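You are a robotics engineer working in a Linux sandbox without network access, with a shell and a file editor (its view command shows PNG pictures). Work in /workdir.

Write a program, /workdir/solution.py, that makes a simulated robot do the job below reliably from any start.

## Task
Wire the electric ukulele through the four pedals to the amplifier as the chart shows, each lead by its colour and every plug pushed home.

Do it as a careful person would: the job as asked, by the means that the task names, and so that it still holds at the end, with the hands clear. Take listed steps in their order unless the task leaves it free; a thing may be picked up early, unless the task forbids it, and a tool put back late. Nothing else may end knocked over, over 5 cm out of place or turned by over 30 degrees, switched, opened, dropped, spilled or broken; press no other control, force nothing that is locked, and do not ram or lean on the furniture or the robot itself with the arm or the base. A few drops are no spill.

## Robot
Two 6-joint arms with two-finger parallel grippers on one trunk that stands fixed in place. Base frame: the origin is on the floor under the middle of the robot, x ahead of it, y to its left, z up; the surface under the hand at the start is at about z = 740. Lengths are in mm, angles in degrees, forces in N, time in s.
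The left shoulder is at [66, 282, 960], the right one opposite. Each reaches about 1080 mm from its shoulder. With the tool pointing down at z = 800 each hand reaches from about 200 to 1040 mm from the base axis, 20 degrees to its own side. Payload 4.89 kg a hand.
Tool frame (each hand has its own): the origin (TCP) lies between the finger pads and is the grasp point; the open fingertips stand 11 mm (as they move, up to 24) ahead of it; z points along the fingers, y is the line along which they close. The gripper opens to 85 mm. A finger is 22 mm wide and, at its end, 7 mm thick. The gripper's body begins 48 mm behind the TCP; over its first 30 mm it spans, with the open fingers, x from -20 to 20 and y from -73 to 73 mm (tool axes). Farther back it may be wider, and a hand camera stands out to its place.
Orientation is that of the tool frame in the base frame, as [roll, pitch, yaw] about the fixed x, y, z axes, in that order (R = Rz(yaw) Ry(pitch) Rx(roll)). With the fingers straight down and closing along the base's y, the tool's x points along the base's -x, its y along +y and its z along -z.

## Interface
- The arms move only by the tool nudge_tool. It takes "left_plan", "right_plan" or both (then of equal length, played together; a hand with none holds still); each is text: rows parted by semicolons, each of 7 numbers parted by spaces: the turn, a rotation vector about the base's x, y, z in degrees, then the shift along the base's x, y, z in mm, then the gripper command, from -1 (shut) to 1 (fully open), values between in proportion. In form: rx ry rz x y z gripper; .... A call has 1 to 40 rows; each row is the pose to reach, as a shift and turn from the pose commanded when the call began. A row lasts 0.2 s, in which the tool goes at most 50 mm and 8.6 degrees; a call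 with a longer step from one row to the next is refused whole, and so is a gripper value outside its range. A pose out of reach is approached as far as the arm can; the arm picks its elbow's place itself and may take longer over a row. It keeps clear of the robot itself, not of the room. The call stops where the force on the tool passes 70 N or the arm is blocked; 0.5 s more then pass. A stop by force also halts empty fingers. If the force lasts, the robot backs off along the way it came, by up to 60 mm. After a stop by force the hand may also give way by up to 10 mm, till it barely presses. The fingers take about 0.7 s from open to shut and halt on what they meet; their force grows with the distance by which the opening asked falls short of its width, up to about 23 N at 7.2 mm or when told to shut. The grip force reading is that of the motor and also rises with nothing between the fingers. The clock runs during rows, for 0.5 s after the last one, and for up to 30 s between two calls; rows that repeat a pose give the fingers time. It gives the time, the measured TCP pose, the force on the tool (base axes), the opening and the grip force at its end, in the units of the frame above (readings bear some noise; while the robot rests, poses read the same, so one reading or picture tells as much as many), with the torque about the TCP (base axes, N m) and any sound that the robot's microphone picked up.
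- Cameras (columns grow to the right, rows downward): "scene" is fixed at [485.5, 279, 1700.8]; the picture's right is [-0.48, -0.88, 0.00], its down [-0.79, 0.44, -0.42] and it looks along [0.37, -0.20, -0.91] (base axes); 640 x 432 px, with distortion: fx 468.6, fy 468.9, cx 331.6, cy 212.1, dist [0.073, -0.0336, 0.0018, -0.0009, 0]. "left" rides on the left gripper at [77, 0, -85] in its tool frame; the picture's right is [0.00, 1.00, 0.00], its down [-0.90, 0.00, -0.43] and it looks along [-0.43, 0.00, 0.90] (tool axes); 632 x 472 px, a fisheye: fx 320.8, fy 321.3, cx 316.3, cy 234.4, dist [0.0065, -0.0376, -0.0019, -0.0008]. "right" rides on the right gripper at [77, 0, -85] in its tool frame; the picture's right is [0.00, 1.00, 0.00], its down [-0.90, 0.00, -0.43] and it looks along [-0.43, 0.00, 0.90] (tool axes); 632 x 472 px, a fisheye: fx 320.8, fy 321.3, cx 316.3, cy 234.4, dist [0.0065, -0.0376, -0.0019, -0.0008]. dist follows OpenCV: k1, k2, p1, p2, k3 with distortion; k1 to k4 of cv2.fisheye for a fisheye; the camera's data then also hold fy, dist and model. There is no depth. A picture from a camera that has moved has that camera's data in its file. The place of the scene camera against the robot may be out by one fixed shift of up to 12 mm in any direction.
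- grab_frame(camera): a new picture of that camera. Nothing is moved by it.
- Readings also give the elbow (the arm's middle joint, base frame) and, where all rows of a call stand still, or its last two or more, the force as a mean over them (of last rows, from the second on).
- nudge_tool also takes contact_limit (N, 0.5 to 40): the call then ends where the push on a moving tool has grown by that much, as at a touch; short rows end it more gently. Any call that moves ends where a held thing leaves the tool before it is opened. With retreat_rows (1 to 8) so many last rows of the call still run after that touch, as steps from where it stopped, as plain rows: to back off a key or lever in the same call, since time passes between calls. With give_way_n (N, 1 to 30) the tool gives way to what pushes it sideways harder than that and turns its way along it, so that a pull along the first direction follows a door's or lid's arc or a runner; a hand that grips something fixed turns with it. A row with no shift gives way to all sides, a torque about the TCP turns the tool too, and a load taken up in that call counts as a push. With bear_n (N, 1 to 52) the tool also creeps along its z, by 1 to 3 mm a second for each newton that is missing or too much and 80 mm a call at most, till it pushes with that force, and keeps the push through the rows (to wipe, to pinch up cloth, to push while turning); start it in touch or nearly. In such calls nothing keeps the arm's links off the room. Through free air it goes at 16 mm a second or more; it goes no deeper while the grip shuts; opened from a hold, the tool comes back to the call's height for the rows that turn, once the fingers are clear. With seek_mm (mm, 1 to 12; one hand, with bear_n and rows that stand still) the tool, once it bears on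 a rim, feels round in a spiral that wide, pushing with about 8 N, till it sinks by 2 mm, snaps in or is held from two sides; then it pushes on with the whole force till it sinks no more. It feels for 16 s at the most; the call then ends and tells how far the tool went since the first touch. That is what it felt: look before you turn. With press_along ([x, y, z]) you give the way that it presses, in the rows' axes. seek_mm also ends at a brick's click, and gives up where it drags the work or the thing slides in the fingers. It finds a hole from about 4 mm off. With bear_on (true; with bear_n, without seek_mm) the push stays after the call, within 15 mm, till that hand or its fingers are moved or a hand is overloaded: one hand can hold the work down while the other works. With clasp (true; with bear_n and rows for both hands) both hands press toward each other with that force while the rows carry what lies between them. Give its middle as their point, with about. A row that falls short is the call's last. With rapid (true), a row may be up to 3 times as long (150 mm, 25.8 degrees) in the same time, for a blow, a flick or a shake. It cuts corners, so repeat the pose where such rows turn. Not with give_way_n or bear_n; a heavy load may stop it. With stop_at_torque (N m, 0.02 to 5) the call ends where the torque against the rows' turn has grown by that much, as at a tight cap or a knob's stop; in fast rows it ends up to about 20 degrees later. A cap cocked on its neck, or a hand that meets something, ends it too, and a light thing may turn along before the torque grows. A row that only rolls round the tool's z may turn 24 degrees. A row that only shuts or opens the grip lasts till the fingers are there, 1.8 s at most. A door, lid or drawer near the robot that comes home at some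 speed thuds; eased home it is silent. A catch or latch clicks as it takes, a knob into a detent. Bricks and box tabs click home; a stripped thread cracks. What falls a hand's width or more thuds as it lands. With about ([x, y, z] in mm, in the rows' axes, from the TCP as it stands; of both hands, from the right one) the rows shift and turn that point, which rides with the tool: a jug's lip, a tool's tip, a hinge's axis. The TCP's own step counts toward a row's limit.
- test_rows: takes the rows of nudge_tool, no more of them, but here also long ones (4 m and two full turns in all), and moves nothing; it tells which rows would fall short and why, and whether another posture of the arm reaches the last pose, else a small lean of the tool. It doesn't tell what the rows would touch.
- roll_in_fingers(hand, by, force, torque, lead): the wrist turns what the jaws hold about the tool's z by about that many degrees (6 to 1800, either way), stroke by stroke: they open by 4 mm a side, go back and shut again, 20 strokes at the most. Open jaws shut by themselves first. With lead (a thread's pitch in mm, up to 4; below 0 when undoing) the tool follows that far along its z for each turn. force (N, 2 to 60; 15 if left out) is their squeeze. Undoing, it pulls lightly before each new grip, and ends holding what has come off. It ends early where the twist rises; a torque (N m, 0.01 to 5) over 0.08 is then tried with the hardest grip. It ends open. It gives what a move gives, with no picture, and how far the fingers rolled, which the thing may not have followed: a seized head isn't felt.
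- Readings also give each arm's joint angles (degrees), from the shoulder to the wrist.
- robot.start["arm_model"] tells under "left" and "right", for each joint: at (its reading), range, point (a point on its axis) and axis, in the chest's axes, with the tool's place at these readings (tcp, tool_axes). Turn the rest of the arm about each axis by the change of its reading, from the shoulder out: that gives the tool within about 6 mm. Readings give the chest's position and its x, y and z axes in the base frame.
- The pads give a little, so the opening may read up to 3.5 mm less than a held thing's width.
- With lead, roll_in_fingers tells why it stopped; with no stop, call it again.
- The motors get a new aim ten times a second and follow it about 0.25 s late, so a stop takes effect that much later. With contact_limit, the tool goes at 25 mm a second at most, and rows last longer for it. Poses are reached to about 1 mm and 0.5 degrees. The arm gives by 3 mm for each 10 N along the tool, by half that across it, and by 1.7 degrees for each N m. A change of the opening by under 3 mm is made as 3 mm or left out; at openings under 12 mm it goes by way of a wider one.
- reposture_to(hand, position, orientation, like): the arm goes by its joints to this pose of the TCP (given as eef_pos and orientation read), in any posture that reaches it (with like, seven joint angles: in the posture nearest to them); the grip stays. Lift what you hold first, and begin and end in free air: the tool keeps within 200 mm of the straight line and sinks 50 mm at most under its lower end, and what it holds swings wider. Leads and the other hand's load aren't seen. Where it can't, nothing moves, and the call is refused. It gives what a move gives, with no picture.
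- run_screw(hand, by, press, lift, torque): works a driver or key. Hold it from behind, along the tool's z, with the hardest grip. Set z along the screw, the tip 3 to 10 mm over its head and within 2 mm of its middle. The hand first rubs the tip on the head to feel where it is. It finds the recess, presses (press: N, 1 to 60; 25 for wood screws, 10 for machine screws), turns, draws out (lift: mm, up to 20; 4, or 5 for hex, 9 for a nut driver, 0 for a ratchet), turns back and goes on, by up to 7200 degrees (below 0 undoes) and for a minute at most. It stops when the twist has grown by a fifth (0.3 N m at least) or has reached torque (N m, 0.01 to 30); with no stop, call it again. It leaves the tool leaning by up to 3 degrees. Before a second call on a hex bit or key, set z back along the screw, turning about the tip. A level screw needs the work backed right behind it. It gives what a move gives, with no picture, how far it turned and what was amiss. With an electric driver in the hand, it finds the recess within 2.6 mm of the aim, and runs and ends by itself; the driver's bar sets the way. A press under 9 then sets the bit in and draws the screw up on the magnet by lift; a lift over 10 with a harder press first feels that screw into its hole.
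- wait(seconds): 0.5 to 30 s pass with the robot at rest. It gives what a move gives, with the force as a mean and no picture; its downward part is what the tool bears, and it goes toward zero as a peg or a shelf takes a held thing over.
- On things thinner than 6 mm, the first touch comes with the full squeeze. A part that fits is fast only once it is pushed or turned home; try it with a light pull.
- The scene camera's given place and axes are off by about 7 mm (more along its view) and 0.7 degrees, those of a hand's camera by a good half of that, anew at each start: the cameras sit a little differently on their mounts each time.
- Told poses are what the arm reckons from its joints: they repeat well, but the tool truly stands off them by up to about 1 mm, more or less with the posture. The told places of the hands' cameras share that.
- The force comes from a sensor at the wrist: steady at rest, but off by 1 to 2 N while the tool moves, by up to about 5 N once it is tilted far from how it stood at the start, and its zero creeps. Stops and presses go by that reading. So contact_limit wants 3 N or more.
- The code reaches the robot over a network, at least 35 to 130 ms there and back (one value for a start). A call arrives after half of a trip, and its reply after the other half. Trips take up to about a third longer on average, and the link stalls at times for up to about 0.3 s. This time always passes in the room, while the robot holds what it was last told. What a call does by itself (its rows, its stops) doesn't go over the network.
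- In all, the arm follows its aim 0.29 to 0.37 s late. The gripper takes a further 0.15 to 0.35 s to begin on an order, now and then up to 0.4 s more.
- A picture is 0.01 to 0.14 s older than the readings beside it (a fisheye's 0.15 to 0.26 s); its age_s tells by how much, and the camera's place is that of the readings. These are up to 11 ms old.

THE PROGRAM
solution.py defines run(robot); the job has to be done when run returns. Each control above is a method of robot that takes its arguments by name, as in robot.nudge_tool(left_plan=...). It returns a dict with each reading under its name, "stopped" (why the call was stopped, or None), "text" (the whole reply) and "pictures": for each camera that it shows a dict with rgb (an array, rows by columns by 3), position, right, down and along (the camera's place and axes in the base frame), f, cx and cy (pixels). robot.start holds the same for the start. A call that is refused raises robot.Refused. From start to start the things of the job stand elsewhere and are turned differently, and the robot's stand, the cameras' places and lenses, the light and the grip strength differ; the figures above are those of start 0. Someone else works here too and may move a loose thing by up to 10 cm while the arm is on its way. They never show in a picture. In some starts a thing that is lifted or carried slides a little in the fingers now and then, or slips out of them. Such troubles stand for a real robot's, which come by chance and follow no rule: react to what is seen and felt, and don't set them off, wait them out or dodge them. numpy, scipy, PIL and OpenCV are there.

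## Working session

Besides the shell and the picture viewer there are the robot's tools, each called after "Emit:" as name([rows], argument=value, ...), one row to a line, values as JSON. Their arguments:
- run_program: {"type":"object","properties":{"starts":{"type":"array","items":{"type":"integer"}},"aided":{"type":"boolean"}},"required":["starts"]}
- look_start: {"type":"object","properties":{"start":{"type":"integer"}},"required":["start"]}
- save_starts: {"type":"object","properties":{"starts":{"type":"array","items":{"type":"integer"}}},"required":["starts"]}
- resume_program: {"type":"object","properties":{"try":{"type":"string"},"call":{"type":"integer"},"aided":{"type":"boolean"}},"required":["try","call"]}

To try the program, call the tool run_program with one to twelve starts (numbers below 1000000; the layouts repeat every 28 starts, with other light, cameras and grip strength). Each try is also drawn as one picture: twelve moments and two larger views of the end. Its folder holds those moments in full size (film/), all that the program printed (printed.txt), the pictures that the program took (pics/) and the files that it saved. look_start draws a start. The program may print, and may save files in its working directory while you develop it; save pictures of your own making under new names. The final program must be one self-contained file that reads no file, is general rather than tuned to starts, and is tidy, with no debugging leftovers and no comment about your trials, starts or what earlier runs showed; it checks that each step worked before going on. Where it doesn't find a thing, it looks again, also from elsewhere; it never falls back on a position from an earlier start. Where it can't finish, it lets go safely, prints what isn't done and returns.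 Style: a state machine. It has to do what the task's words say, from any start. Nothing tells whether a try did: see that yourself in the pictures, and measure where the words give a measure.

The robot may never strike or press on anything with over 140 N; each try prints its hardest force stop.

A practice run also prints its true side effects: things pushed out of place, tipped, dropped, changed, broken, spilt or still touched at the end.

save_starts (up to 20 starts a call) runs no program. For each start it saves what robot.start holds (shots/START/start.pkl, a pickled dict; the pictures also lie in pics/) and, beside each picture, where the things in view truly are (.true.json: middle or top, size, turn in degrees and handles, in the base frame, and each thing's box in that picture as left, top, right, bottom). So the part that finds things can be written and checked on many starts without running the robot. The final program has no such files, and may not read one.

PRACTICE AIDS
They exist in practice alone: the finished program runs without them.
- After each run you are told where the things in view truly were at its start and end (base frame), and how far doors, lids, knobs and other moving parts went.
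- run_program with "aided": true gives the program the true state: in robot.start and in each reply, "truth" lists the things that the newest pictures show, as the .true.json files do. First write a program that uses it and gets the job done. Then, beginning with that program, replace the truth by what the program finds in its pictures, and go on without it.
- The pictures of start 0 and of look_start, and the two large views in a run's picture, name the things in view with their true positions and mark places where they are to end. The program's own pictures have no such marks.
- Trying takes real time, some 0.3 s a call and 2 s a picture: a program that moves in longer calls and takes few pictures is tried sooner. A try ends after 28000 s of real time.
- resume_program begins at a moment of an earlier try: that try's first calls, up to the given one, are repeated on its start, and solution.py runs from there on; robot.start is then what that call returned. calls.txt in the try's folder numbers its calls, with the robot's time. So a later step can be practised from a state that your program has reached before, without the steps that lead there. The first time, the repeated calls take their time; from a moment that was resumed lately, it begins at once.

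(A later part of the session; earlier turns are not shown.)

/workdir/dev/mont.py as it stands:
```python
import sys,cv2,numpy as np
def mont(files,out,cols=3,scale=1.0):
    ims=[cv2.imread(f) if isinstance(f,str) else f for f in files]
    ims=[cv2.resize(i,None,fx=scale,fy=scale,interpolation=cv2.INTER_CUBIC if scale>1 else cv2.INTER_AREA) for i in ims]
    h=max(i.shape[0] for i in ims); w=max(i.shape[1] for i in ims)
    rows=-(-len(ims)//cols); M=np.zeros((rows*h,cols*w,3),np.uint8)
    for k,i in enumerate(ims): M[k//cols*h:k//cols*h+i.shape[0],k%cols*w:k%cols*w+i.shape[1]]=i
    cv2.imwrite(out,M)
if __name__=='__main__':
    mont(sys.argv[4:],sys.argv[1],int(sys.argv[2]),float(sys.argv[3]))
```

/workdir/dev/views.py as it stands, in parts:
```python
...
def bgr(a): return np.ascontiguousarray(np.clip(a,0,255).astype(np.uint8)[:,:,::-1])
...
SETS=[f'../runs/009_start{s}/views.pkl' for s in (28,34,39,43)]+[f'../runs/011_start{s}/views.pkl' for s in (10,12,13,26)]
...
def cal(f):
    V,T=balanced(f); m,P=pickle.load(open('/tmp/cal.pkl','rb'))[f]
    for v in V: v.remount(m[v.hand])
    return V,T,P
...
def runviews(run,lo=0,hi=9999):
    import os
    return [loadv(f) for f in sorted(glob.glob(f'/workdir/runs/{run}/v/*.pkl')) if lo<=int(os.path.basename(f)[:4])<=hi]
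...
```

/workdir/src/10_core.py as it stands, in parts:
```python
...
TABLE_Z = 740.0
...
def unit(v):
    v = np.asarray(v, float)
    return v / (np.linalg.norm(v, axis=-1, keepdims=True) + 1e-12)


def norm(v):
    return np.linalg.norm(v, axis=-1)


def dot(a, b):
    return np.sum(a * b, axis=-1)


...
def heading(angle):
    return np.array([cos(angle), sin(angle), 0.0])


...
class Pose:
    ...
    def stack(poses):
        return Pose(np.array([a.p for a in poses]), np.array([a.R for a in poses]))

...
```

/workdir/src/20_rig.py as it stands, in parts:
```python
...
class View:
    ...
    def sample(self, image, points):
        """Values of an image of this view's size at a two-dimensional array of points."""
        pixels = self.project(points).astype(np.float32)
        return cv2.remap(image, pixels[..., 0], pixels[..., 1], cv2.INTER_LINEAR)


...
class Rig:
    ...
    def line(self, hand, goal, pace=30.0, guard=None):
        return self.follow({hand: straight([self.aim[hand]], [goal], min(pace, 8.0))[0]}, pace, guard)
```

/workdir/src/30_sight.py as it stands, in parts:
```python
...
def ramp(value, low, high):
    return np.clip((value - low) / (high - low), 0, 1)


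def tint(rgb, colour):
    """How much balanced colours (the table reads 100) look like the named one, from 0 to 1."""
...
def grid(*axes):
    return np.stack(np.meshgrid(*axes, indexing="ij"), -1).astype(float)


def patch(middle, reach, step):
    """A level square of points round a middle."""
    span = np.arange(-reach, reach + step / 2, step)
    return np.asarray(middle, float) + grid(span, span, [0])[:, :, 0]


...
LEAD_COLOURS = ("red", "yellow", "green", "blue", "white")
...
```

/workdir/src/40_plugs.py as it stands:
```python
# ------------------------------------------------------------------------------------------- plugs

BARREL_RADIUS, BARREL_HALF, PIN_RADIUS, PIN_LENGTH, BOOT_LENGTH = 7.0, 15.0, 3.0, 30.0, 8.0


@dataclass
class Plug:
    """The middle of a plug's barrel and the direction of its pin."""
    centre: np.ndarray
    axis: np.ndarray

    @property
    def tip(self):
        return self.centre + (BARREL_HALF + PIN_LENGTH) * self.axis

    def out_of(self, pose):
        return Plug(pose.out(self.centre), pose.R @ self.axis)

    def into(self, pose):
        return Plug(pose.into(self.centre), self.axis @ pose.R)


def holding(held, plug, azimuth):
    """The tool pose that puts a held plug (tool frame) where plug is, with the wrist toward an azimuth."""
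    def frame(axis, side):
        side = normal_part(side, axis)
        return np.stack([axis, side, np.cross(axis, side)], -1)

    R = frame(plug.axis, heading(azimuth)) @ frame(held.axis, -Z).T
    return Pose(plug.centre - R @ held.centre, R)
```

View /tmp/a.png

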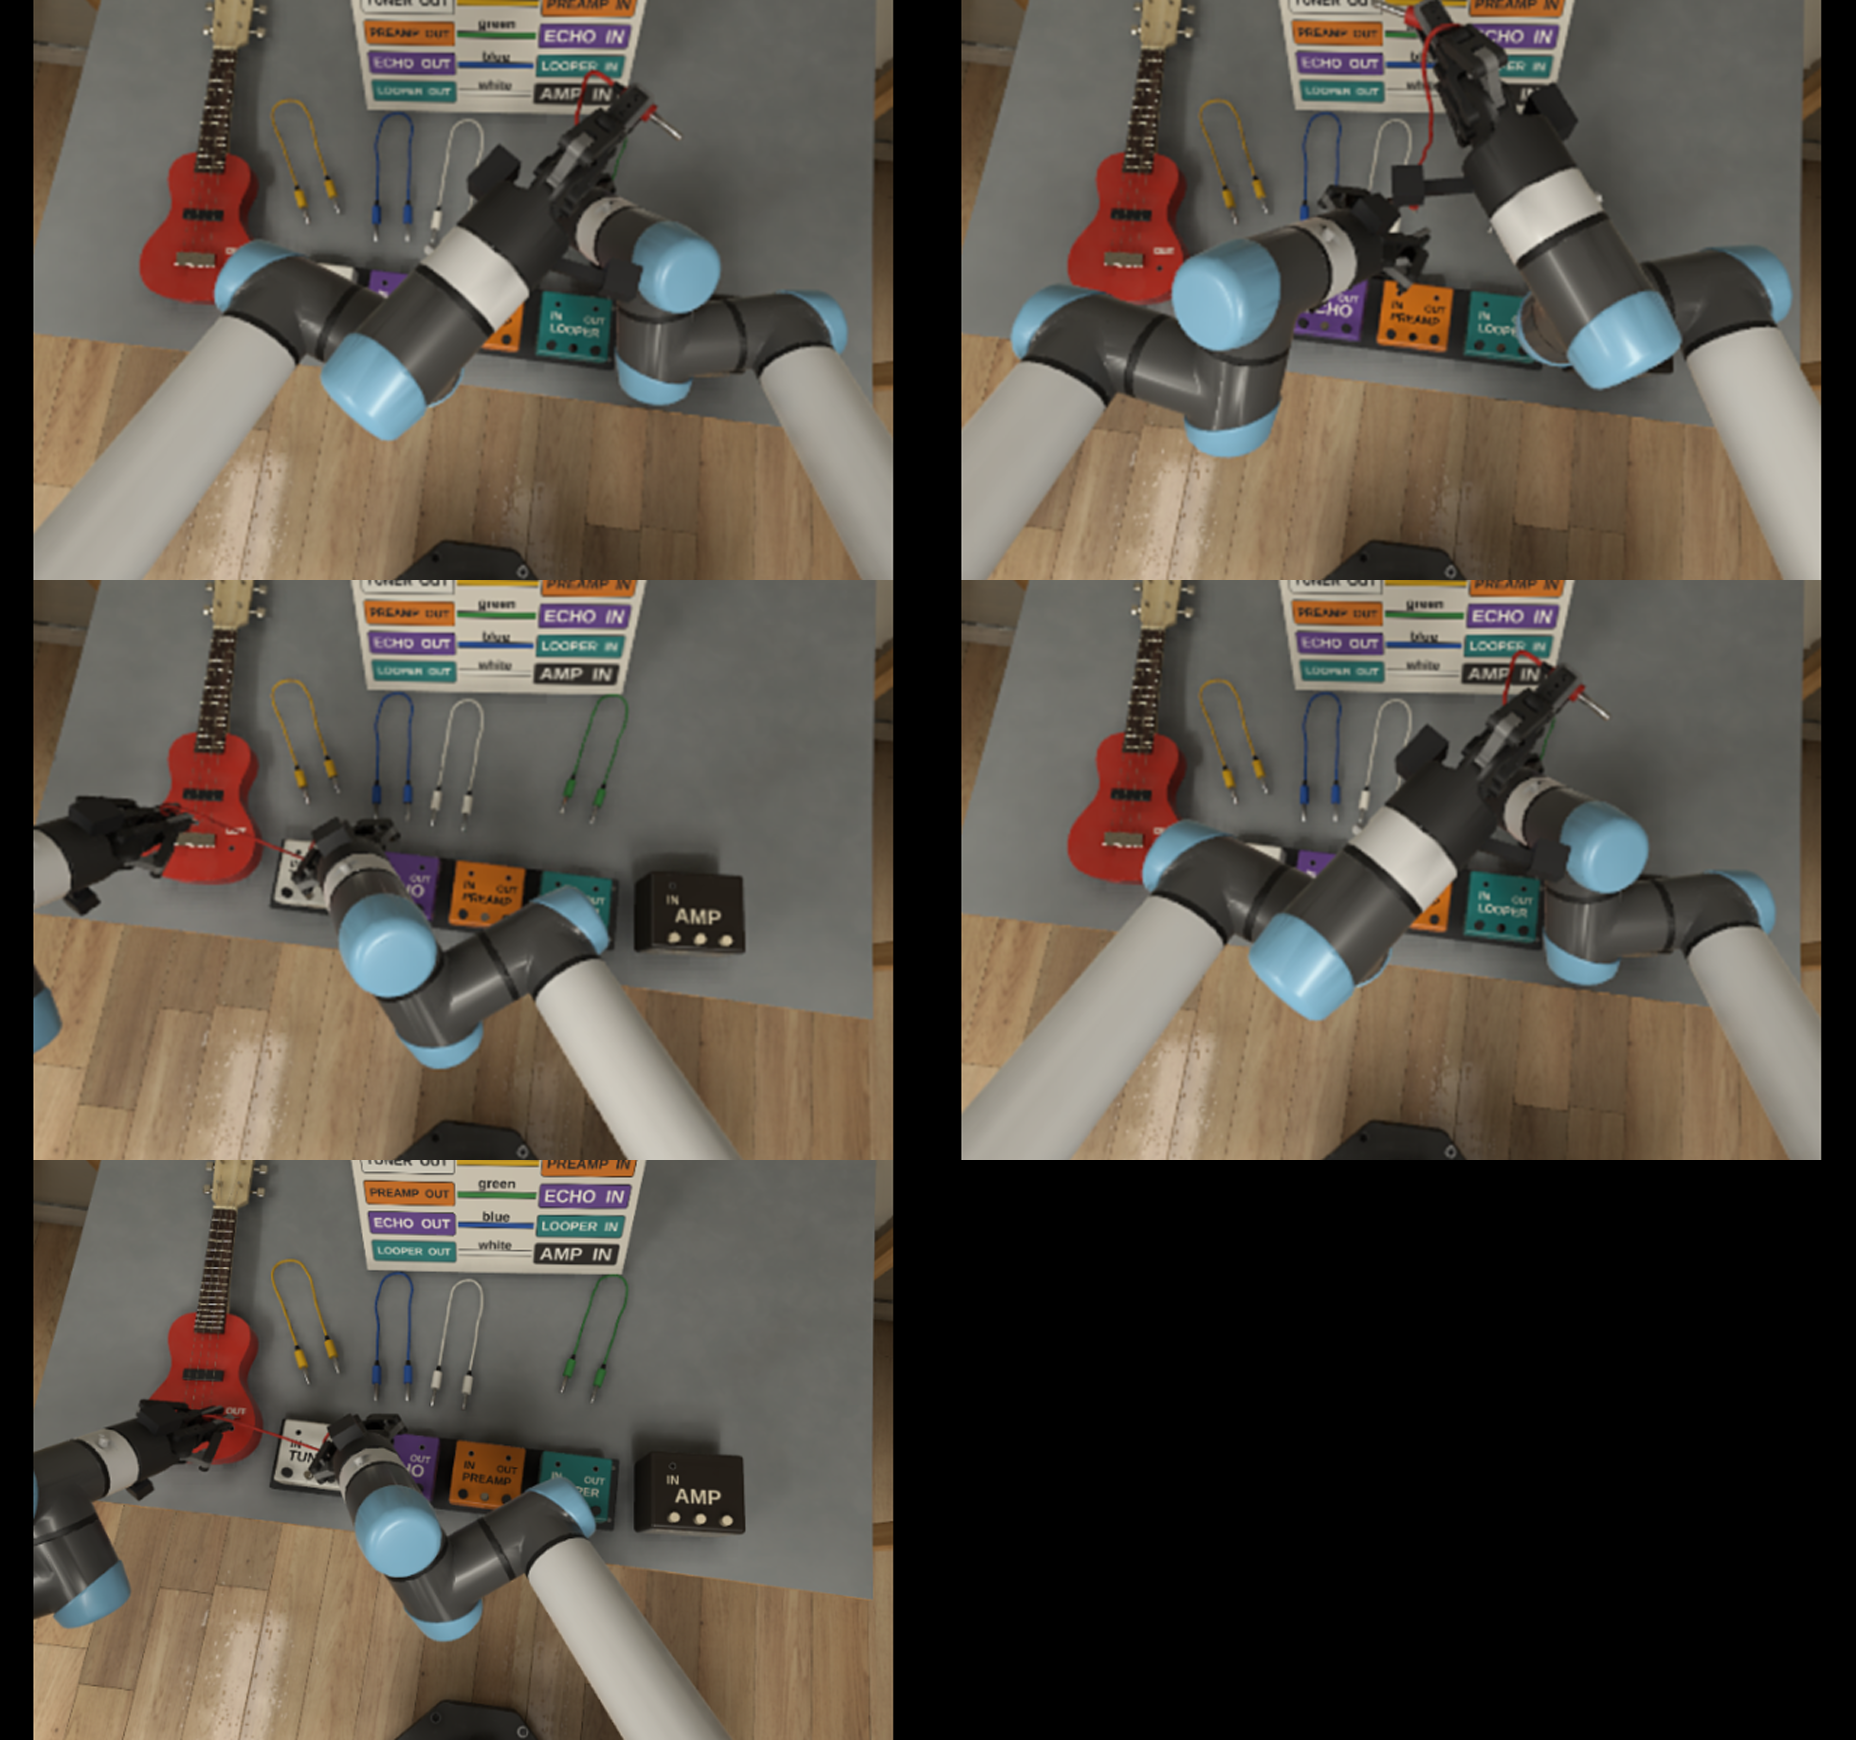

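```bash
cd /workdir/dev && cat > /tmp/t5.py <<'EOF'
from views import *
def strip(v,c,ax,k=7):
    w=unit(np.cross(ax,c-v.eye.p)); A=np.arange(-45,55,1/k); W=np.arange(-16,16,1/k)
    im=bgr(v.sample(v.rgb,c+A[:,None,None]*ax+W[None,:,None]*w)*1.5)
    for a in (-23,-15,15,45): cv2.line(im,(0,int((a+45)*k)),(25,int((a+45)*k)),(0,255,255),1)
    for x in (-7,-3,3,7): cv2.line(im,(int((x+16)*k),0),(int((x+16)*k),20),(0,255,255),1)
    return im
ims=[]
for v in runviews('012_start3',52,78):
    if v.call in (62,78,68,70): continue
    t=min([t for t in v.truth if t['name']=='red plug'],key=lambda t:t['centre'][2])
    ims.append(strip(v,np.array(t['centre'])+11*Z,-Z))
mont(ims,'/tmp/a.png',8,1.0)
EOF
python3 -c "exec(open('/tmp/t5.py').read())"
```

```text
(no output)
```

View /tmp/a.png

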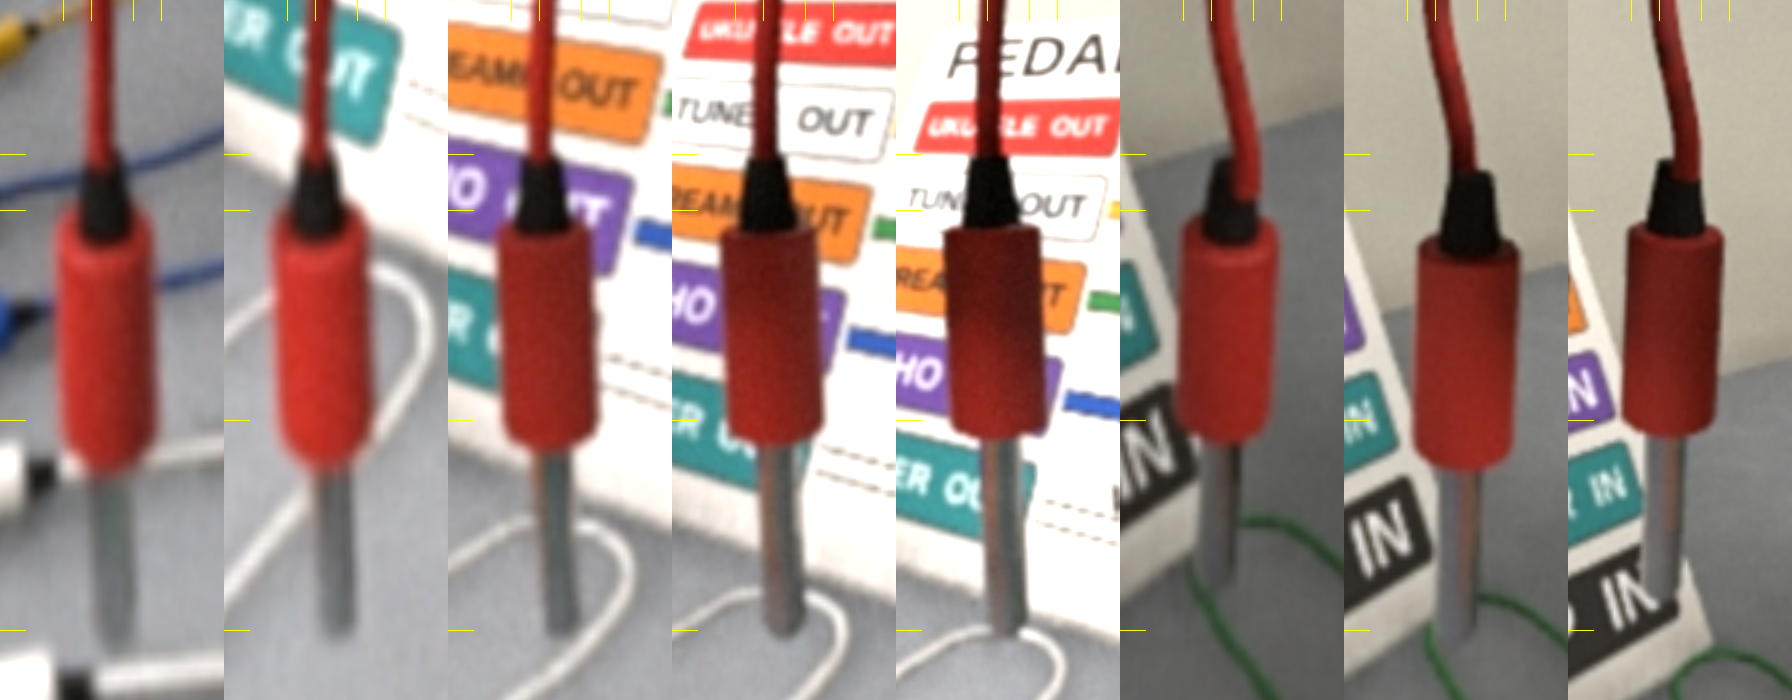

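```bash
cd /workdir && sed -i 's/= 7.0, 15.0, 3.0, 30.0, 8.0/= 7.0, 14.0, 3.0, 30.0, 10.0/' src/40_plugs.py && cat >> src/40_plugs.py <<'EOF'


def outline_model():
    """Rows of a plug's outline: along, across, depth seen from behind and from the front, normal, weight."""
    rows = []
    for side in (-1, 1):
        rows += [(along, side * BARREL_RADIUS, 0, 0, 0, side, 1.0) for along in np.linspace(-12, 12, 9)]
        rows += [(along, side * PIN_RADIUS, 0, 0, 0, side, 0.7) for along in np.linspace(21, 40, 6)]
        rows += [(along, side * across, 0, 0, 0, side, 1.0) for along, across in ((-18, 3.6), (-20, 3.3), (-22, 3.0))]
        for across in (1.5, 3.5, 5.0):
            depth = np.sqrt(6.7 ** 2 - across ** 2)
            rows.append((BARREL_HALF, side * across, -depth, depth, 1, 0, 1.5))
        rows += [(-BARREL_HALF, side * 5.2, 4.2, -4.2, -1, 0, 1.5), (-BARREL_HALF, side * 1.5, -3.7, -6.5, -1, 0, 1.5)]
    rows += [(-BARREL_HALF - BOOT_LENGTH, 0, -2, -2.5, -1, 0, 1.0), (BARREL_HALF + PIN_LENGTH, 0, 0, 0, 1, 0, 1.0)]
    return np.array(rows)


OUTLINE = outline_model()
BARREL_SPOTS = grid([-7, 0, 7], [-3.5, 0, 3.5], [0]).reshape(-1, 3)
BOOT_SPOTS = np.array([(-17, 0, 0), (-19, -1.5, 0), (-19, 1.5, 0), (-21, 0, 0)], float)


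class PlugFit:
    """Fits the outline of a plug of one colour to several pictures."""

    def __init__(self, views, colour):
        self.views, self.layers = views, []
        for view in views:
            rgb = cv2.GaussianBlur(view.rgb, (0, 0), 0.7)
            paint = tint(np.minimum(rgb * 1.7, 255), colour) if colour == "white" else tint(rgb, colour)
            boot = ramp(rgb.max(axis=-1), 85, 40)
            self.layers.append((np.sqrt(rgb + 10), paint.astype(np.float32), boot))

    def evidence(self, centres, axes, spread):
        """For each view and each trial plug: how sharp its outline is, how well barrel and boot are coloured."""
        found = []
        for view, (shade, paint, boot) in zip(self.views, self.layers):
            ray = centres - view.eye.p
            across = unit(np.cross(axes, ray))
            basis = np.stack([axes, across, np.cross(across, axes)], -2)
            depth = np.where(dot(axes, ray)[:, None] > 0, OUTLINE[:, 2], OUTLINE[:, 3])
            edge = centres[:, None] + OUTLINE[:, :2] @ basis[:, :2] + depth[..., None] * basis[:, 2:]
            step = OUTLINE[:, 4:6] @ basis[:, :2] * np.maximum(spread, norm(ray) / view.focal[0])[:, None, None]
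            jump = norm(view.sample(shade, edge + step) - view.sample(shade, edge - step))
            sharp = (jump / (jump + 2.5)) @ OUTLINE[:, 6] / OUTLINE[:, 6].sum()
            barrel = centres[:, None] + BARREL_SPOTS @ basis
            mottled = norm(np.diff(view.sample(shade, barrel).reshape(-1, 3, 3, 3), axis=1)).mean(axis=(1, 2))
            found.append((sharp, view.sample(paint, barrel).mean(axis=1) * ramp(mottled, 4, 1.5),
                          view.sample(boot, centres[:, None] + BOOT_SPOTS @ basis).mean(axis=1)))
        return np.array(found)

    def score(self, centres, axes, spread):
        sharp, painted, dark = self.evidence(centres, axes, spread).mean(axis=0)
        return sharp + (0.4 * painted + 0.3 * dark) * min(spread, 1)

    def refine(self, plug, spreads, cost=lambda centres, axes: 0):
        """Climbs to the best fit nearby, with an ever narrower look at the outline."""
        random = np.random.default_rng(0)
        centre, axis = plug.centre, plug.axis
        for spread in spreads:
            centres = centre + random.normal(size=(160, 3)) * spread
            axes = unit(axis + random.normal(size=(160, 3)) * spread / 20)
            best = np.argsort(cost(centres, axes) - self.score(centres, axes, spread))[:12]
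            centre, axis = centres[best].mean(axis=0), unit(axes[best].mean(axis=0))
        return Plug(centre, axis)

    def quality(self, plug):
        """The three kinds of evidence for one plug, as means over the views."""
        return self.evidence(plug.centre[None], plug.axis[None], 0.8).mean(axis=0)[:, 0]

    def best(self, centres, axes, count, cost):
        """The best fits that start from well separated trial plugs, each with its quality."""
        scores = np.concatenate([self.score(centres[i:i + 2000], axes[i:i + 2000], 2.0)
                                 for i in range(0, len(centres), 2000)] or [[]])
        fits = []
        while len(fits) < count and (scores > 0.5).any():
            i = scores.argmax()
            plug = self.refine(Plug(centres[i], axes[i]), COARSE + FINE, cost)
            fits.append((plug, self.quality(plug)))
            scores[norm(centres - centres[i]) < 11] = 0
        return sorted(fits, key=lambda fit: -fit[1] @ [1, 0.4, 0.3])


COARSE = (2.0, 2.0, 1.5, 1.5, 1.0, 1.0)
FINE = (0.7, 0.7, 0.5, 0.5, 0.35, 0.35, 0.25, 0.25)


def find_lying(views, colour, middle, reach, height=TABLE_Z):
    """The plugs of a colour that lie on a level, within reach of a middle."""
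    level = height + BARREL_RADIUS
    points = patch(np.r_[middle[:2], level], reach, 2.5)
    paint = cv2.blur(np.mean([tint(view.sample(view.rgb, points), colour) for view in views], axis=0), (3, 3))
    lumps = paint - cv2.morphologyEx(paint, cv2.MORPH_OPEN, np.ones((15, 15)))
    seeds = points[(lumps > 0.3) & (lumps > 0.8 * maximum_filter(lumps, 7))]
    directions = np.array([heading(angle) for angle in range(0, 360, 12)])

    def cost(centres, axes):
        return (np.maximum(level - centres[:, 2], 0) + np.abs(centres[:, 2] - level) / 10) / 30 + axes[:, 2] ** 2 / 2

    fits = PlugFit(views, colour).best(np.repeat(seeds, len(directions), 0), np.tile(directions, (len(seeds), 1)), 6, cost)
    return fits


def find_hanging(views, colour, around):
    """The plug that hangs, pin down, somewhere around a point."""
    fit = PlugFit(views, colour)
    span = np.arange(-100, 100, 2.5)
    boots = around + grid(span, span, np.arange(-30, 110, 2.5)).reshape(len(span) ** 2, -1, 3)
    dark = np.min([view.sample(cv2.blur(layers[2], (3, 3)), boots) for view, layers in zip(views, fit.layers)], axis=0)
    centres = boots[dark > 0.6] - (BARREL_HALF + BOOT_LENGTH / 2) * Z
    if len(centres):
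        painted = np.min([view.sample(layers[1], centres[:, None][:30000]) for view, layers in zip(views, fit.layers)], axis=0)
        centres = centres[:30000][painted[:, 0] > 0.3]
    fits = fit.best(centres, np.tile(-Z, (len(centres), 1)), 6, lambda centres, axes: (1 + axes[:, 2]) / 2)
    return fits
EOF
cd dev; cat > /tmp/t6.py <<'EOF'
from views import *
import time
def truths(T,c):
    out=[]
    for t in T:
        if t['name']==c+' plug':
            a=heading(t['yaw']-90); a=a if a[0]<0 else -a; out.append(Plug(np.array(t['centre'])-10*a,a))
    return out
G=[];B=[]
for f in SETS:
    V,T,P=cal(f); t0=time.time()
    for c in LEAD_COLOURS:
        tr=truths(T,c)
        for vs in ([V[2]],[V[12]],[V[2],V[12]]):
            fits=find_lying(vs,c,np.array([880,0]),380)
            for p,q in fits:
                t=min(tr,key=lambda t:norm(t.centre-p.centre)); e=norm((t.centre-p.centre)[:2]); a=np.degrees(np.arccos(np.clip(t.axis@p.axis,-1,1)))
                (G if e<5 and a<25 else B).append((len(vs),c,e,a,*q,f[-12:-10],p.centre.round().tolist()))
    print(time.time()-t0)
for n in (1,2):
    g=np.array([x[2:7] for x in G if x[0]==n]); print(n,len(g),np.percentile(g,[0,5,50,95,100],axis=0).round(2))
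    for x in sorted([x for x in B if x[0]==n],key=lambda x:-(x[4]+0.4*x[5]+0.3*x[6]))[:12]: print(x[1],np.round(x[2:7],2),x[7:])
EOF
python3 -c "exec(open('/tmp/t6.py').read())"
```

```text
8.922373294830322
9.291582584381104
8.993579626083374
7.562148332595825
8.594307661056519
9.871760845184326
8.482597589492798
9.436842679977417
1 172 [[ 0.07  0.38  0.35  0.86  0.06]
 [ 0.34  1.4   0.37  0.94  0.47]
 [ 1.19  3.37  0.45  1.    0.92]
 [ 3.8   6.01  0.57  1.    1.  ]
 [ 4.72 20.57  0.6   1.    1.  ]]
white [460.75  78.75   0.5    1.     0.96] ('34', [1206.0, -352.0, 747.0])
white [414.23 113.05   0.49   1.     0.99] ('12', [1225.0, 129.0, 747.0])
white [385.99 133.33   0.53   0.97   0.88] ('26', [1075.0, -297.0, 747.0])
white [405.34  80.3    0.49   1.     0.98] ('26', [1113.0, -285.0, 747.0])
white [383.47 155.76   0.49   1.     0.99] ('43', [1189.0, -101.0, 747.0])
white [463.49 110.9    0.47   1.     1.  ] ('13', [1239.0, -182.0, 747.0])
white [432.26 124.74   0.48   1.     0.99] ('26', [1227.0, 148.0, 747.0])
white [371.01  68.5    0.48   1.     0.96] ('12', [1102.0, -259.0, 747.0])
white [325.48 148.48   0.47   1.     1.  ] ('13', [667.0, 354.0, 747.0])
white [305.39 158.47   0.45   1.     1.  ] ('12', [667.0, 298.0, 747.0])
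white [258.41  64.85   0.44   1.     1.  ] ('10', [699.0, 243.0, 747.0])
white [340.77 115.05   0.47   1.     0.92] ('10', [1189.0, -105.0, 747.0])
2 85 [[0.19 0.04 0.34 0.89 0.25]
 [0.41 0.37 0.37 0.93 0.54]
 [1.05 1.22 0.44 1.   0.87]
 [2.35 3.08 0.55 1.   0.97]
 [3.77 7.48 0.58 1.   0.98]]
white [283.28 155.54   0.47   0.99   0.8 ] ('10', [1140.0, -65.0, 748.0])
white [268.1   56.76   0.4    0.97   0.95] ('12', [1028.0, -187.0, 747.0])
white [286.33 174.76   0.42   1.     0.82] ('10', [1138.0, -87.0, 750.0])
white [368.05 167.99   0.43   0.92   0.85] ('26', [1065.0, -282.0, 750.0])
white [278.78  31.58   0.37   0.99   0.97] ('12', [1025.0, -206.0, 747.0])
white [281.4   40.34   0.39   0.97   0.9 ] ('26', [1037.0, -181.0, 749.0])
white [403.   122.89   0.43   0.95   0.78] ('12', [1096.0, -311.0, 747.0])
white [400.64 139.36   0.44   0.79   0.9 ] ('26', [1112.0, -279.0, 747.0])
white [362.34 130.37   0.46   0.72   0.91] ('12', [1098.0, -250.0, 747.0])
white [293.79  49.95   0.36   0.96   0.92] ('26', [1038.0, -201.0, 747.0])
white [206.47  73.1    0.36   0.88   0.98] ('10', [696.0, 167.0, 749.0])
white [304.76 113.39   0.36   1.     0.8 ] ('39', [662.0, 171.0, 747.0])
```

```bash
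cd /workdir; ls; wc -l src/*.py dev/*; cat src/10_core.py src/20_rig.py
```

```text
__pycache__
dev
pics
runs
shots
solution.py
src
start0
  229 src/10_core.py
  126 src/20_rig.py
  223 src/30_sight.py
  145 src/40_plugs.py
   89 src/50_plan.py
  333 src/60_job.py
   76 dev/base.py
   30 dev/cam.py
   59 dev/hooks.py
   32 dev/kin.py
    9 dev/mk.sh
   10 dev/mont.py
   12 dev/stub.py
    5 dev/sv.py
   63 dev/views.py
 1441 total
"""Wire an electric ukulele through four pedals to an amplifier as a chart shows.

The plugs lie flat near the limit of reach and go into sockets that face up.  So one hand picks a
plug up by its pin and passes it to the other, which takes the barrel from behind and pushes it home.
Lengths are in mm, angles in degrees, all in the base frame.
"""
import itertools
from dataclasses import dataclass

import cv2
import numpy as np
from scipy.ndimage import maximum_filter
from scipy.optimize import least_squares
from scipy.spatial.transform import Rotation

X, Y, Z = np.eye(3)
HANDS = ("left", "right")
SIDE = {"left": 1, "right": -1}
OTHER = {"left": "right", "right": "left"}
DOWN = np.diag([-1.0, 1.0, -1.0])

TABLE_Z = 740.0
FULL_OPENING = 85.0
FINGERTIP, FINGER_HALF_WIDTH = 23.5, 11.0


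class Setback(Exception):
    """A step did not work out; the state machine decides what to try next."""


# ---------------------------------------------------------------------------------------- geometry

def unit(v):
    v = np.asarray(v, float)
    return v / (np.linalg.norm(v, axis=-1, keepdims=True) + 1e-12)


def norm(v):
    return np.linalg.norm(v, axis=-1)


def dot(a, b):
    return np.sum(a * b, axis=-1)


def sin(angle):
    return np.sin(np.radians(angle))


def cos(angle):
    return np.cos(np.radians(angle))


def angle_of(y, x):
    return np.degrees(np.arctan2(y, x))


def heading(angle):
    return np.array([cos(angle), sin(angle), 0.0])


def turn(axis, angle):
    return Rotation.from_rotvec(unit(axis) * angle, degrees=True).as_matrix()


def turn_between(a, b):
    """Size of the turn from frame a to frame b."""
    return np.degrees(np.arccos(np.clip((np.sum(a * b, axis=(-1, -2)) - 1) / 2, -1, 1)))


def normal_part(v, axis):
    return unit(v - axis * dot(v, axis)[..., None])


@dataclass
class Pose:
    """A place and a frame; either may be a whole stack of them."""
    p: np.ndarray
    R: np.ndarray

    def __getitem__(self, i):
        return Pose(self.p[i], self.R[i])

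    def shifted(self, by):
        return Pose(self.p + by, self.R)

    def backed(self, distance):
        return self.shifted(-distance * self.R[..., 2])

    def out(self, local):
        return self.p + self.R @ local

    def into(self, point):
        return (point - self.p) @ self.R

    @staticmethod
    def stack(poses):
        return Pose(np.array([a.p for a in poses]), np.array([a.R for a in poses]))

    @staticmethod
    def joined(stacks):
        return Pose(np.concatenate([a.p for a in stacks]), np.concatenate([a.R for a in stacks]))


def straight(starts, goals, step=8.0):
    """Equally many poses along the straight way from each start to its goal, without the start."""
    sizes = [max(norm(b.p - a.p) / step, turn_between(a.R, b.R) / 2.5) for a, b in zip(starts, goals)]
    count = int(max(sizes)) + 1
    s = np.arange(1, count + 1)[:, None] / count
    spins = [Rotation.from_matrix(b.R @ a.R.T).as_rotvec() for a, b in zip(starts, goals)]
    return [Pose(a.p + s * (b.p - a.p), Rotation.from_rotvec(s * spin).as_matrix() @ a.R)
            for a, b, spin in zip(starts, goals, spins)]


def leaning(azimuth, lean):
    """The frame of a tool that points down and leans its wrist and camera toward an azimuth."""
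    return turn(Z, azimuth - 180) @ turn(Y, -lean) @ DOWN


@dataclass
class Box:
    pose: Pose
    half: np.ndarray

    @staticmethod
    def standing(middle, yaw, size, foot):
        return Box(Pose(np.array([middle[0], middle[1], foot + size[2] / 2]), turn(Z, yaw)), np.array(size) / 2)

    def distance(self, points):
        d = np.abs(self.pose.into(points)) - self.half
        return norm(np.maximum(d, 0)) + np.minimum(d.max(axis=-1), 0)


# -------------------------------------------------------------------------------------------- arms

def gripper_balls(opening):
    """Balls (x, y, z, radius) that cover the gripper, in the tool frame; the finger pads come first."""
    half = opening / 2
    tip = FINGERTIP - 12.5 * (opening / FULL_OPENING) ** 3
    pads = [(x, s * (half + 3.5), tip - z, 3.6) for s in (-1, 1) for x in (-7.5, 0, 7.5) for z in (3.6, 11, 19, 27)]
    rest = [(0, 0, -68, 24), (0, 0, -105, 42), (0, 0, -140, 42), (0, 0, -185, 45),
            (83, 0, -98, 22), (55, 0, -110, 12), (-42, 0, -88, 22)]
    for s in (-1, 1):
        rest += [(0, s * (half + 7), tip - 36, 12), (0, s * (half + 10), tip - 52, 17),
                 (0, s * (0.5 * half + 34), -48, 19), (0, s * (48 + 0.2 * half), -66, 19), (0, s * 25, -72, 24)]
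    return np.array(pads + rest, float)


PAD_BALLS = 24


class Arm:
    """Closed-form kinematics of one arm with its elbow up; the left arm mirrors the right one."""

    def __init__(self, start, hand):
        model = start["arm_model"][hand]
        self.used = [i for i, axis in enumerate(model["axis"]) if np.any(axis)]
        point, axis = (np.array(model[k], float)[self.used] for k in ("point", "axis"))
        self.limits = np.array(model["range"], float)[self.used]
        self.base = np.array(start["chest position"]) + point[0]
        self.mirror = np.array([1.0, -SIDE[hand], 1.0])
        self.upper = norm(np.cross(point[2] - point[1], axis[1]))
        self.fore = norm(np.cross(point[3] - point[2], axis[1]))
        self.offset = abs((point[5] - point[0]) @ axis[1])
        self.wrist = abs((point[5] - point[4]) @ axis[4])
        self.length = abs((model["tcp"] - point[4]) @ axis[5])

    @staticmethod
    def _plane(q0):
        zero = np.zeros_like(q0)
        return np.stack([cos(q0), sin(q0), zero], -1), np.stack([-sin(q0), cos(q0), zero], -1)

    def joints(self, pose):
        """Joint angles for a pose, and the angle left to the nearest limit or singular posture."""
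        x, z = pose.R[..., 0] * self.mirror, pose.R[..., 2] * self.mirror
        centre = (pose.p - self.base) * self.mirror - self.length * z
        radius = np.maximum(norm(centre[..., :2]), self.offset)
        q0 = angle_of(centre[..., 1], centre[..., 0]) - np.degrees(np.arcsin(self.offset / radius))
        ahead, across = self._plane(q0)
        link = unit(np.cross(across, z))
        end = centre + self.wrist * link
        u, v = dot(end, ahead), end[..., 2]
        bend = (u * u + v * v - self.upper ** 2 - self.fore ** 2) / (2 * self.upper * self.fore)
        q2 = np.degrees(np.arccos(np.clip(bend, -1, 1)))
        q1 = angle_of(u, v) - angle_of(self.fore * sin(q2), self.upper + self.fore * cos(q2))
        q3 = (q1 + q2 + angle_of(-link[..., 2], -dot(link, ahead)) + 77) % 360 - 77
        q4 = np.degrees(np.arccos(np.clip(dot(z, across), -1, 1)))
        q5 = angle_of(dot(np.cross(link, x), z), dot(link, x))
        q = np.stack([q0, q1, q2, q3, q4, q5], -1)
        spare = np.minimum(q - self.limits[:, 0], self.limits[:, 1] - q).min(axis=-1)
        return q, np.minimum.reduce([spare - 2, q2 - 14, q4 - 18, 162 - q4])

    def _chain(self, q):
        q0, q1, q2, q3, q4, q5 = (q[..., i] for i in range(6))
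        ahead, across = self._plane(q0)

        def lean(angle):
            return ahead * sin(angle)[..., None] + Z * cos(angle)[..., None]

        elbow = self.upper * lean(q1)
        end = elbow + self.fore * lean(q1 + q2)
        link = -lean(90 - (q3 - q1 - q2))
        z = across * cos(q4)[..., None] + np.cross(link, across) * sin(q4)[..., None]
        x = link * cos(q5)[..., None] + np.cross(z, link) * sin(q5)[..., None]
        return elbow, end, across, link, x, z

    def pose(self, q):
        _, end, across, link, x, z = self._chain(q)
        p = end + self.offset * across - self.wrist * link + self.length * z
        x, z = x * self.mirror, z * self.mirror
        return Pose(self.base + p * self.mirror, np.stack([x, np.cross(z, x), z], -1))

    def swing(self, a, b):
        """Poses from a to b, without a, with every joint turning evenly."""
        start, end = self.joints(a)[0], self.joints(b)[0]
        count = int(np.abs(end - start).dot([14, 14, 9, 5, 4, 3]) / 9) + 1
        return self.pose(start + np.arange(1, count + 1)[:, None] / count * (end - start))

    def balls(self, pose, opening):
        """Centres and radii of balls that cover gripper, wrist and forearm."""
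        elbow, end, across, link, _, z = self._chain(self.joints(pose)[0])
        corner = end + self.offset * across
        centre = corner - self.wrist * link
        links = [centre - 15 * z, (centre + corner) / 2, corner + 15 * link, (corner + end) / 2, end - 10 * across]
        links += [end + s * (elbow - end) for s in (0.2, 0.4, 0.6, 0.8, 1.0)]
        gripper = gripper_balls(opening)
        held = pose.p[..., None, :] + gripper[:, :3] @ np.swapaxes(pose.R, -1, -2)
        centres = np.concatenate([held, self.base + np.stack(links, -2) * self.mirror], -2)
        return centres, np.r_[gripper[:, 3], np.full(len(links), 52.0)]


# ----------------------------------------------------------------------------------------- cameras

class View:
    """One picture of a hand camera, with that camera's mounting error taken out."""

    def __init__(self, picture, hand, tool, opening, mount, gain):
        self.hand, self.tool, self.opening = hand, tool, opening
        left, _, right = np.linalg.svd(np.array([picture["right"], picture["down"], picture["along"]], float).T)
        self.told = Pose(np.array(picture["position"], float), left @ right)
        self.focal = np.array([picture["f"], picture.get("fy", picture["f"])])
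        self.centre = np.array([picture["cx"], picture["cy"]])
        self.dist = np.array(picture["dist"], float)
        self.raw = np.asarray(picture["rgb"])
        self.remount(mount)
        self.rebalance(gain)

    def remount(self, mount):
        self.eye = Pose(self.told.out(mount[:3]), self.told.R @ Rotation.from_rotvec(mount[3:], degrees=True).as_matrix())

    def rebalance(self, gain):
        self.rgb = (self.raw * gain).astype(np.float32)

    def project(self, points):
        local = self.eye.into(points)
        radius = norm(local[..., :2]) + 1e-9
        angle = np.minimum(np.arctan2(radius, local[..., 2]), 1.4)
        bent = angle * (1 + sum(k * angle ** (2 * i + 2) for i, k in enumerate(self.dist)))
        return self.centre + self.focal * local[..., :2] * (bent / radius)[..., None]

    def ray(self, pixels):
        flat = (np.asarray(pixels, float) - self.centre) / self.focal
        bent = angle = norm(flat)
        for _ in range(12):
            angle = np.minimum(bent / (1 + sum(k * angle ** (2 * i + 2) for i, k in enumerate(self.dist))), 1.4)
        local = np.concatenate([unit(flat) * np.sin(angle)[..., None], np.cos(angle)[..., None]], -1)
        return local @ self.eye.R.T

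    def at_height(self, pixels, z):
        ray = self.ray(pixels)
        return self.eye.p + ray * ((z - self.eye.p[2]) / np.minimum(ray[..., 2], -1e-3))[..., None]

    def sample(self, image, points):
        """Values of an image of this view's size at a two-dimensional array of points."""
        pixels = self.project(points).astype(np.float32)
        return cv2.remap(image, pixels[..., 0], pixels[..., 1], cv2.INTER_LINEAR)


# ------------------------------------------------------------------------------------------ motion

class Rig:
    """The two arms: their readings, their commanded poses and the calls that move them."""

    def __init__(self, robot):
        self.robot = robot
        self.reading = robot.start
        self.arms = {hand: Arm(robot.start, hand) for hand in HANDS}
        self.aim = {hand: self.measured(hand) for hand in HANDS}
        self.asked = {hand: min(self.opening(hand), FULL_OPENING) for hand in HANDS}
        self.mount = {hand: np.zeros(6) for hand in HANDS}
        self.gain = {hand: np.ones(3) for hand in HANDS}

    def measured(self, hand):
        frame = Rotation.from_euler("xyz", self.reading[hand + "_orientation"], degrees=True).as_matrix()
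        return Pose(np.array(self.reading[hand + "_eef_pos"], float), frame)

    def opening(self, hand):
        return self.reading[hand + "_opening"]

    def force(self, hand):
        return np.array(self.reading[hand + "_contact_force"], float)

    def look(self, hand):
        picture = self.robot.grab_frame(camera=hand)["pictures"][hand]
        return View(picture, hand, self.measured(hand), self.opening(hand), self.mount[hand], self.gain[hand])

    def call(self, rows, **options):
        """Plays each hand's poses as the rows of one call; tells why it was stopped, or None."""
        for hand, poses in rows.items():
            start = self.aim[hand]
            turns = Rotation.from_matrix(poses.R @ start.R.T).as_rotvec(degrees=True)
            grips = np.full((len(turns), 1), 2 * self.asked[hand] / FULL_OPENING - 1)
            table = np.hstack([turns, poses.p - start.p, grips])
            options[hand + "_plan"] = "; ".join(" ".join(f"{v:.3f}" for v in row) for row in table)
        self.reading = self.robot.nudge_tool(**options)
        stopped = self.reading["stopped"]
        for hand, poses in rows.items():
            self.aim[hand] = self.measured(hand) if stopped or "bear_n" in options else poses[-1]
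        return stopped

    def stay(self, hand, count, **options):
        return self.call({hand: Pose.stack([self.aim[hand]] * count)}, **options)

    def wait(self, seconds):
        self.reading = self.robot.wait(seconds=seconds)

    def grip(self, hand, opening):
        self.asked[hand] = opening
        self.stay(hand, 4)
        return self.opening(hand)

    def follow(self, paths, pace=40.0, guard=None):
        """Follows finely sampled paths in step, at pace mm a row; with guard it ends at a push of that many N."""
        ways = {hand: Pose.joined([Pose.stack([self.aim[hand]]), path]) for hand, path in paths.items()}
        steps = np.max([np.maximum(norm(np.diff(way.p, axis=0)) / pace, turn_between(way.R[1:], way.R[:-1]) / 7.5)
                        for way in ways.values()], axis=0)
        rows, load = [], 0.0
        for i, step in enumerate(steps):
            if load + step > 1 and i:
                rows.append(i)
                load = 0.0
            load += step
        rows += [len(steps)] * 3
        options = {"contact_limit": guard} if guard else {}
        while rows:
            turned = np.any([turn_between(way.R[rows], self.aim[hand].R) > 150 for hand, way in ways.items()], axis=0)
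            count = min(40, np.argmax(turned) if turned.any() else len(rows))
            stopped = self.call({hand: way[rows[:count]] for hand, way in ways.items()}, **options)
            if stopped:
                return stopped
            rows = rows[count:]
        return None

    def line(self, hand, goal, pace=30.0, guard=None):
        return self.follow({hand: straight([self.aim[hand]], [goal], min(pace, 8.0))[0]}, pace, guard)
```

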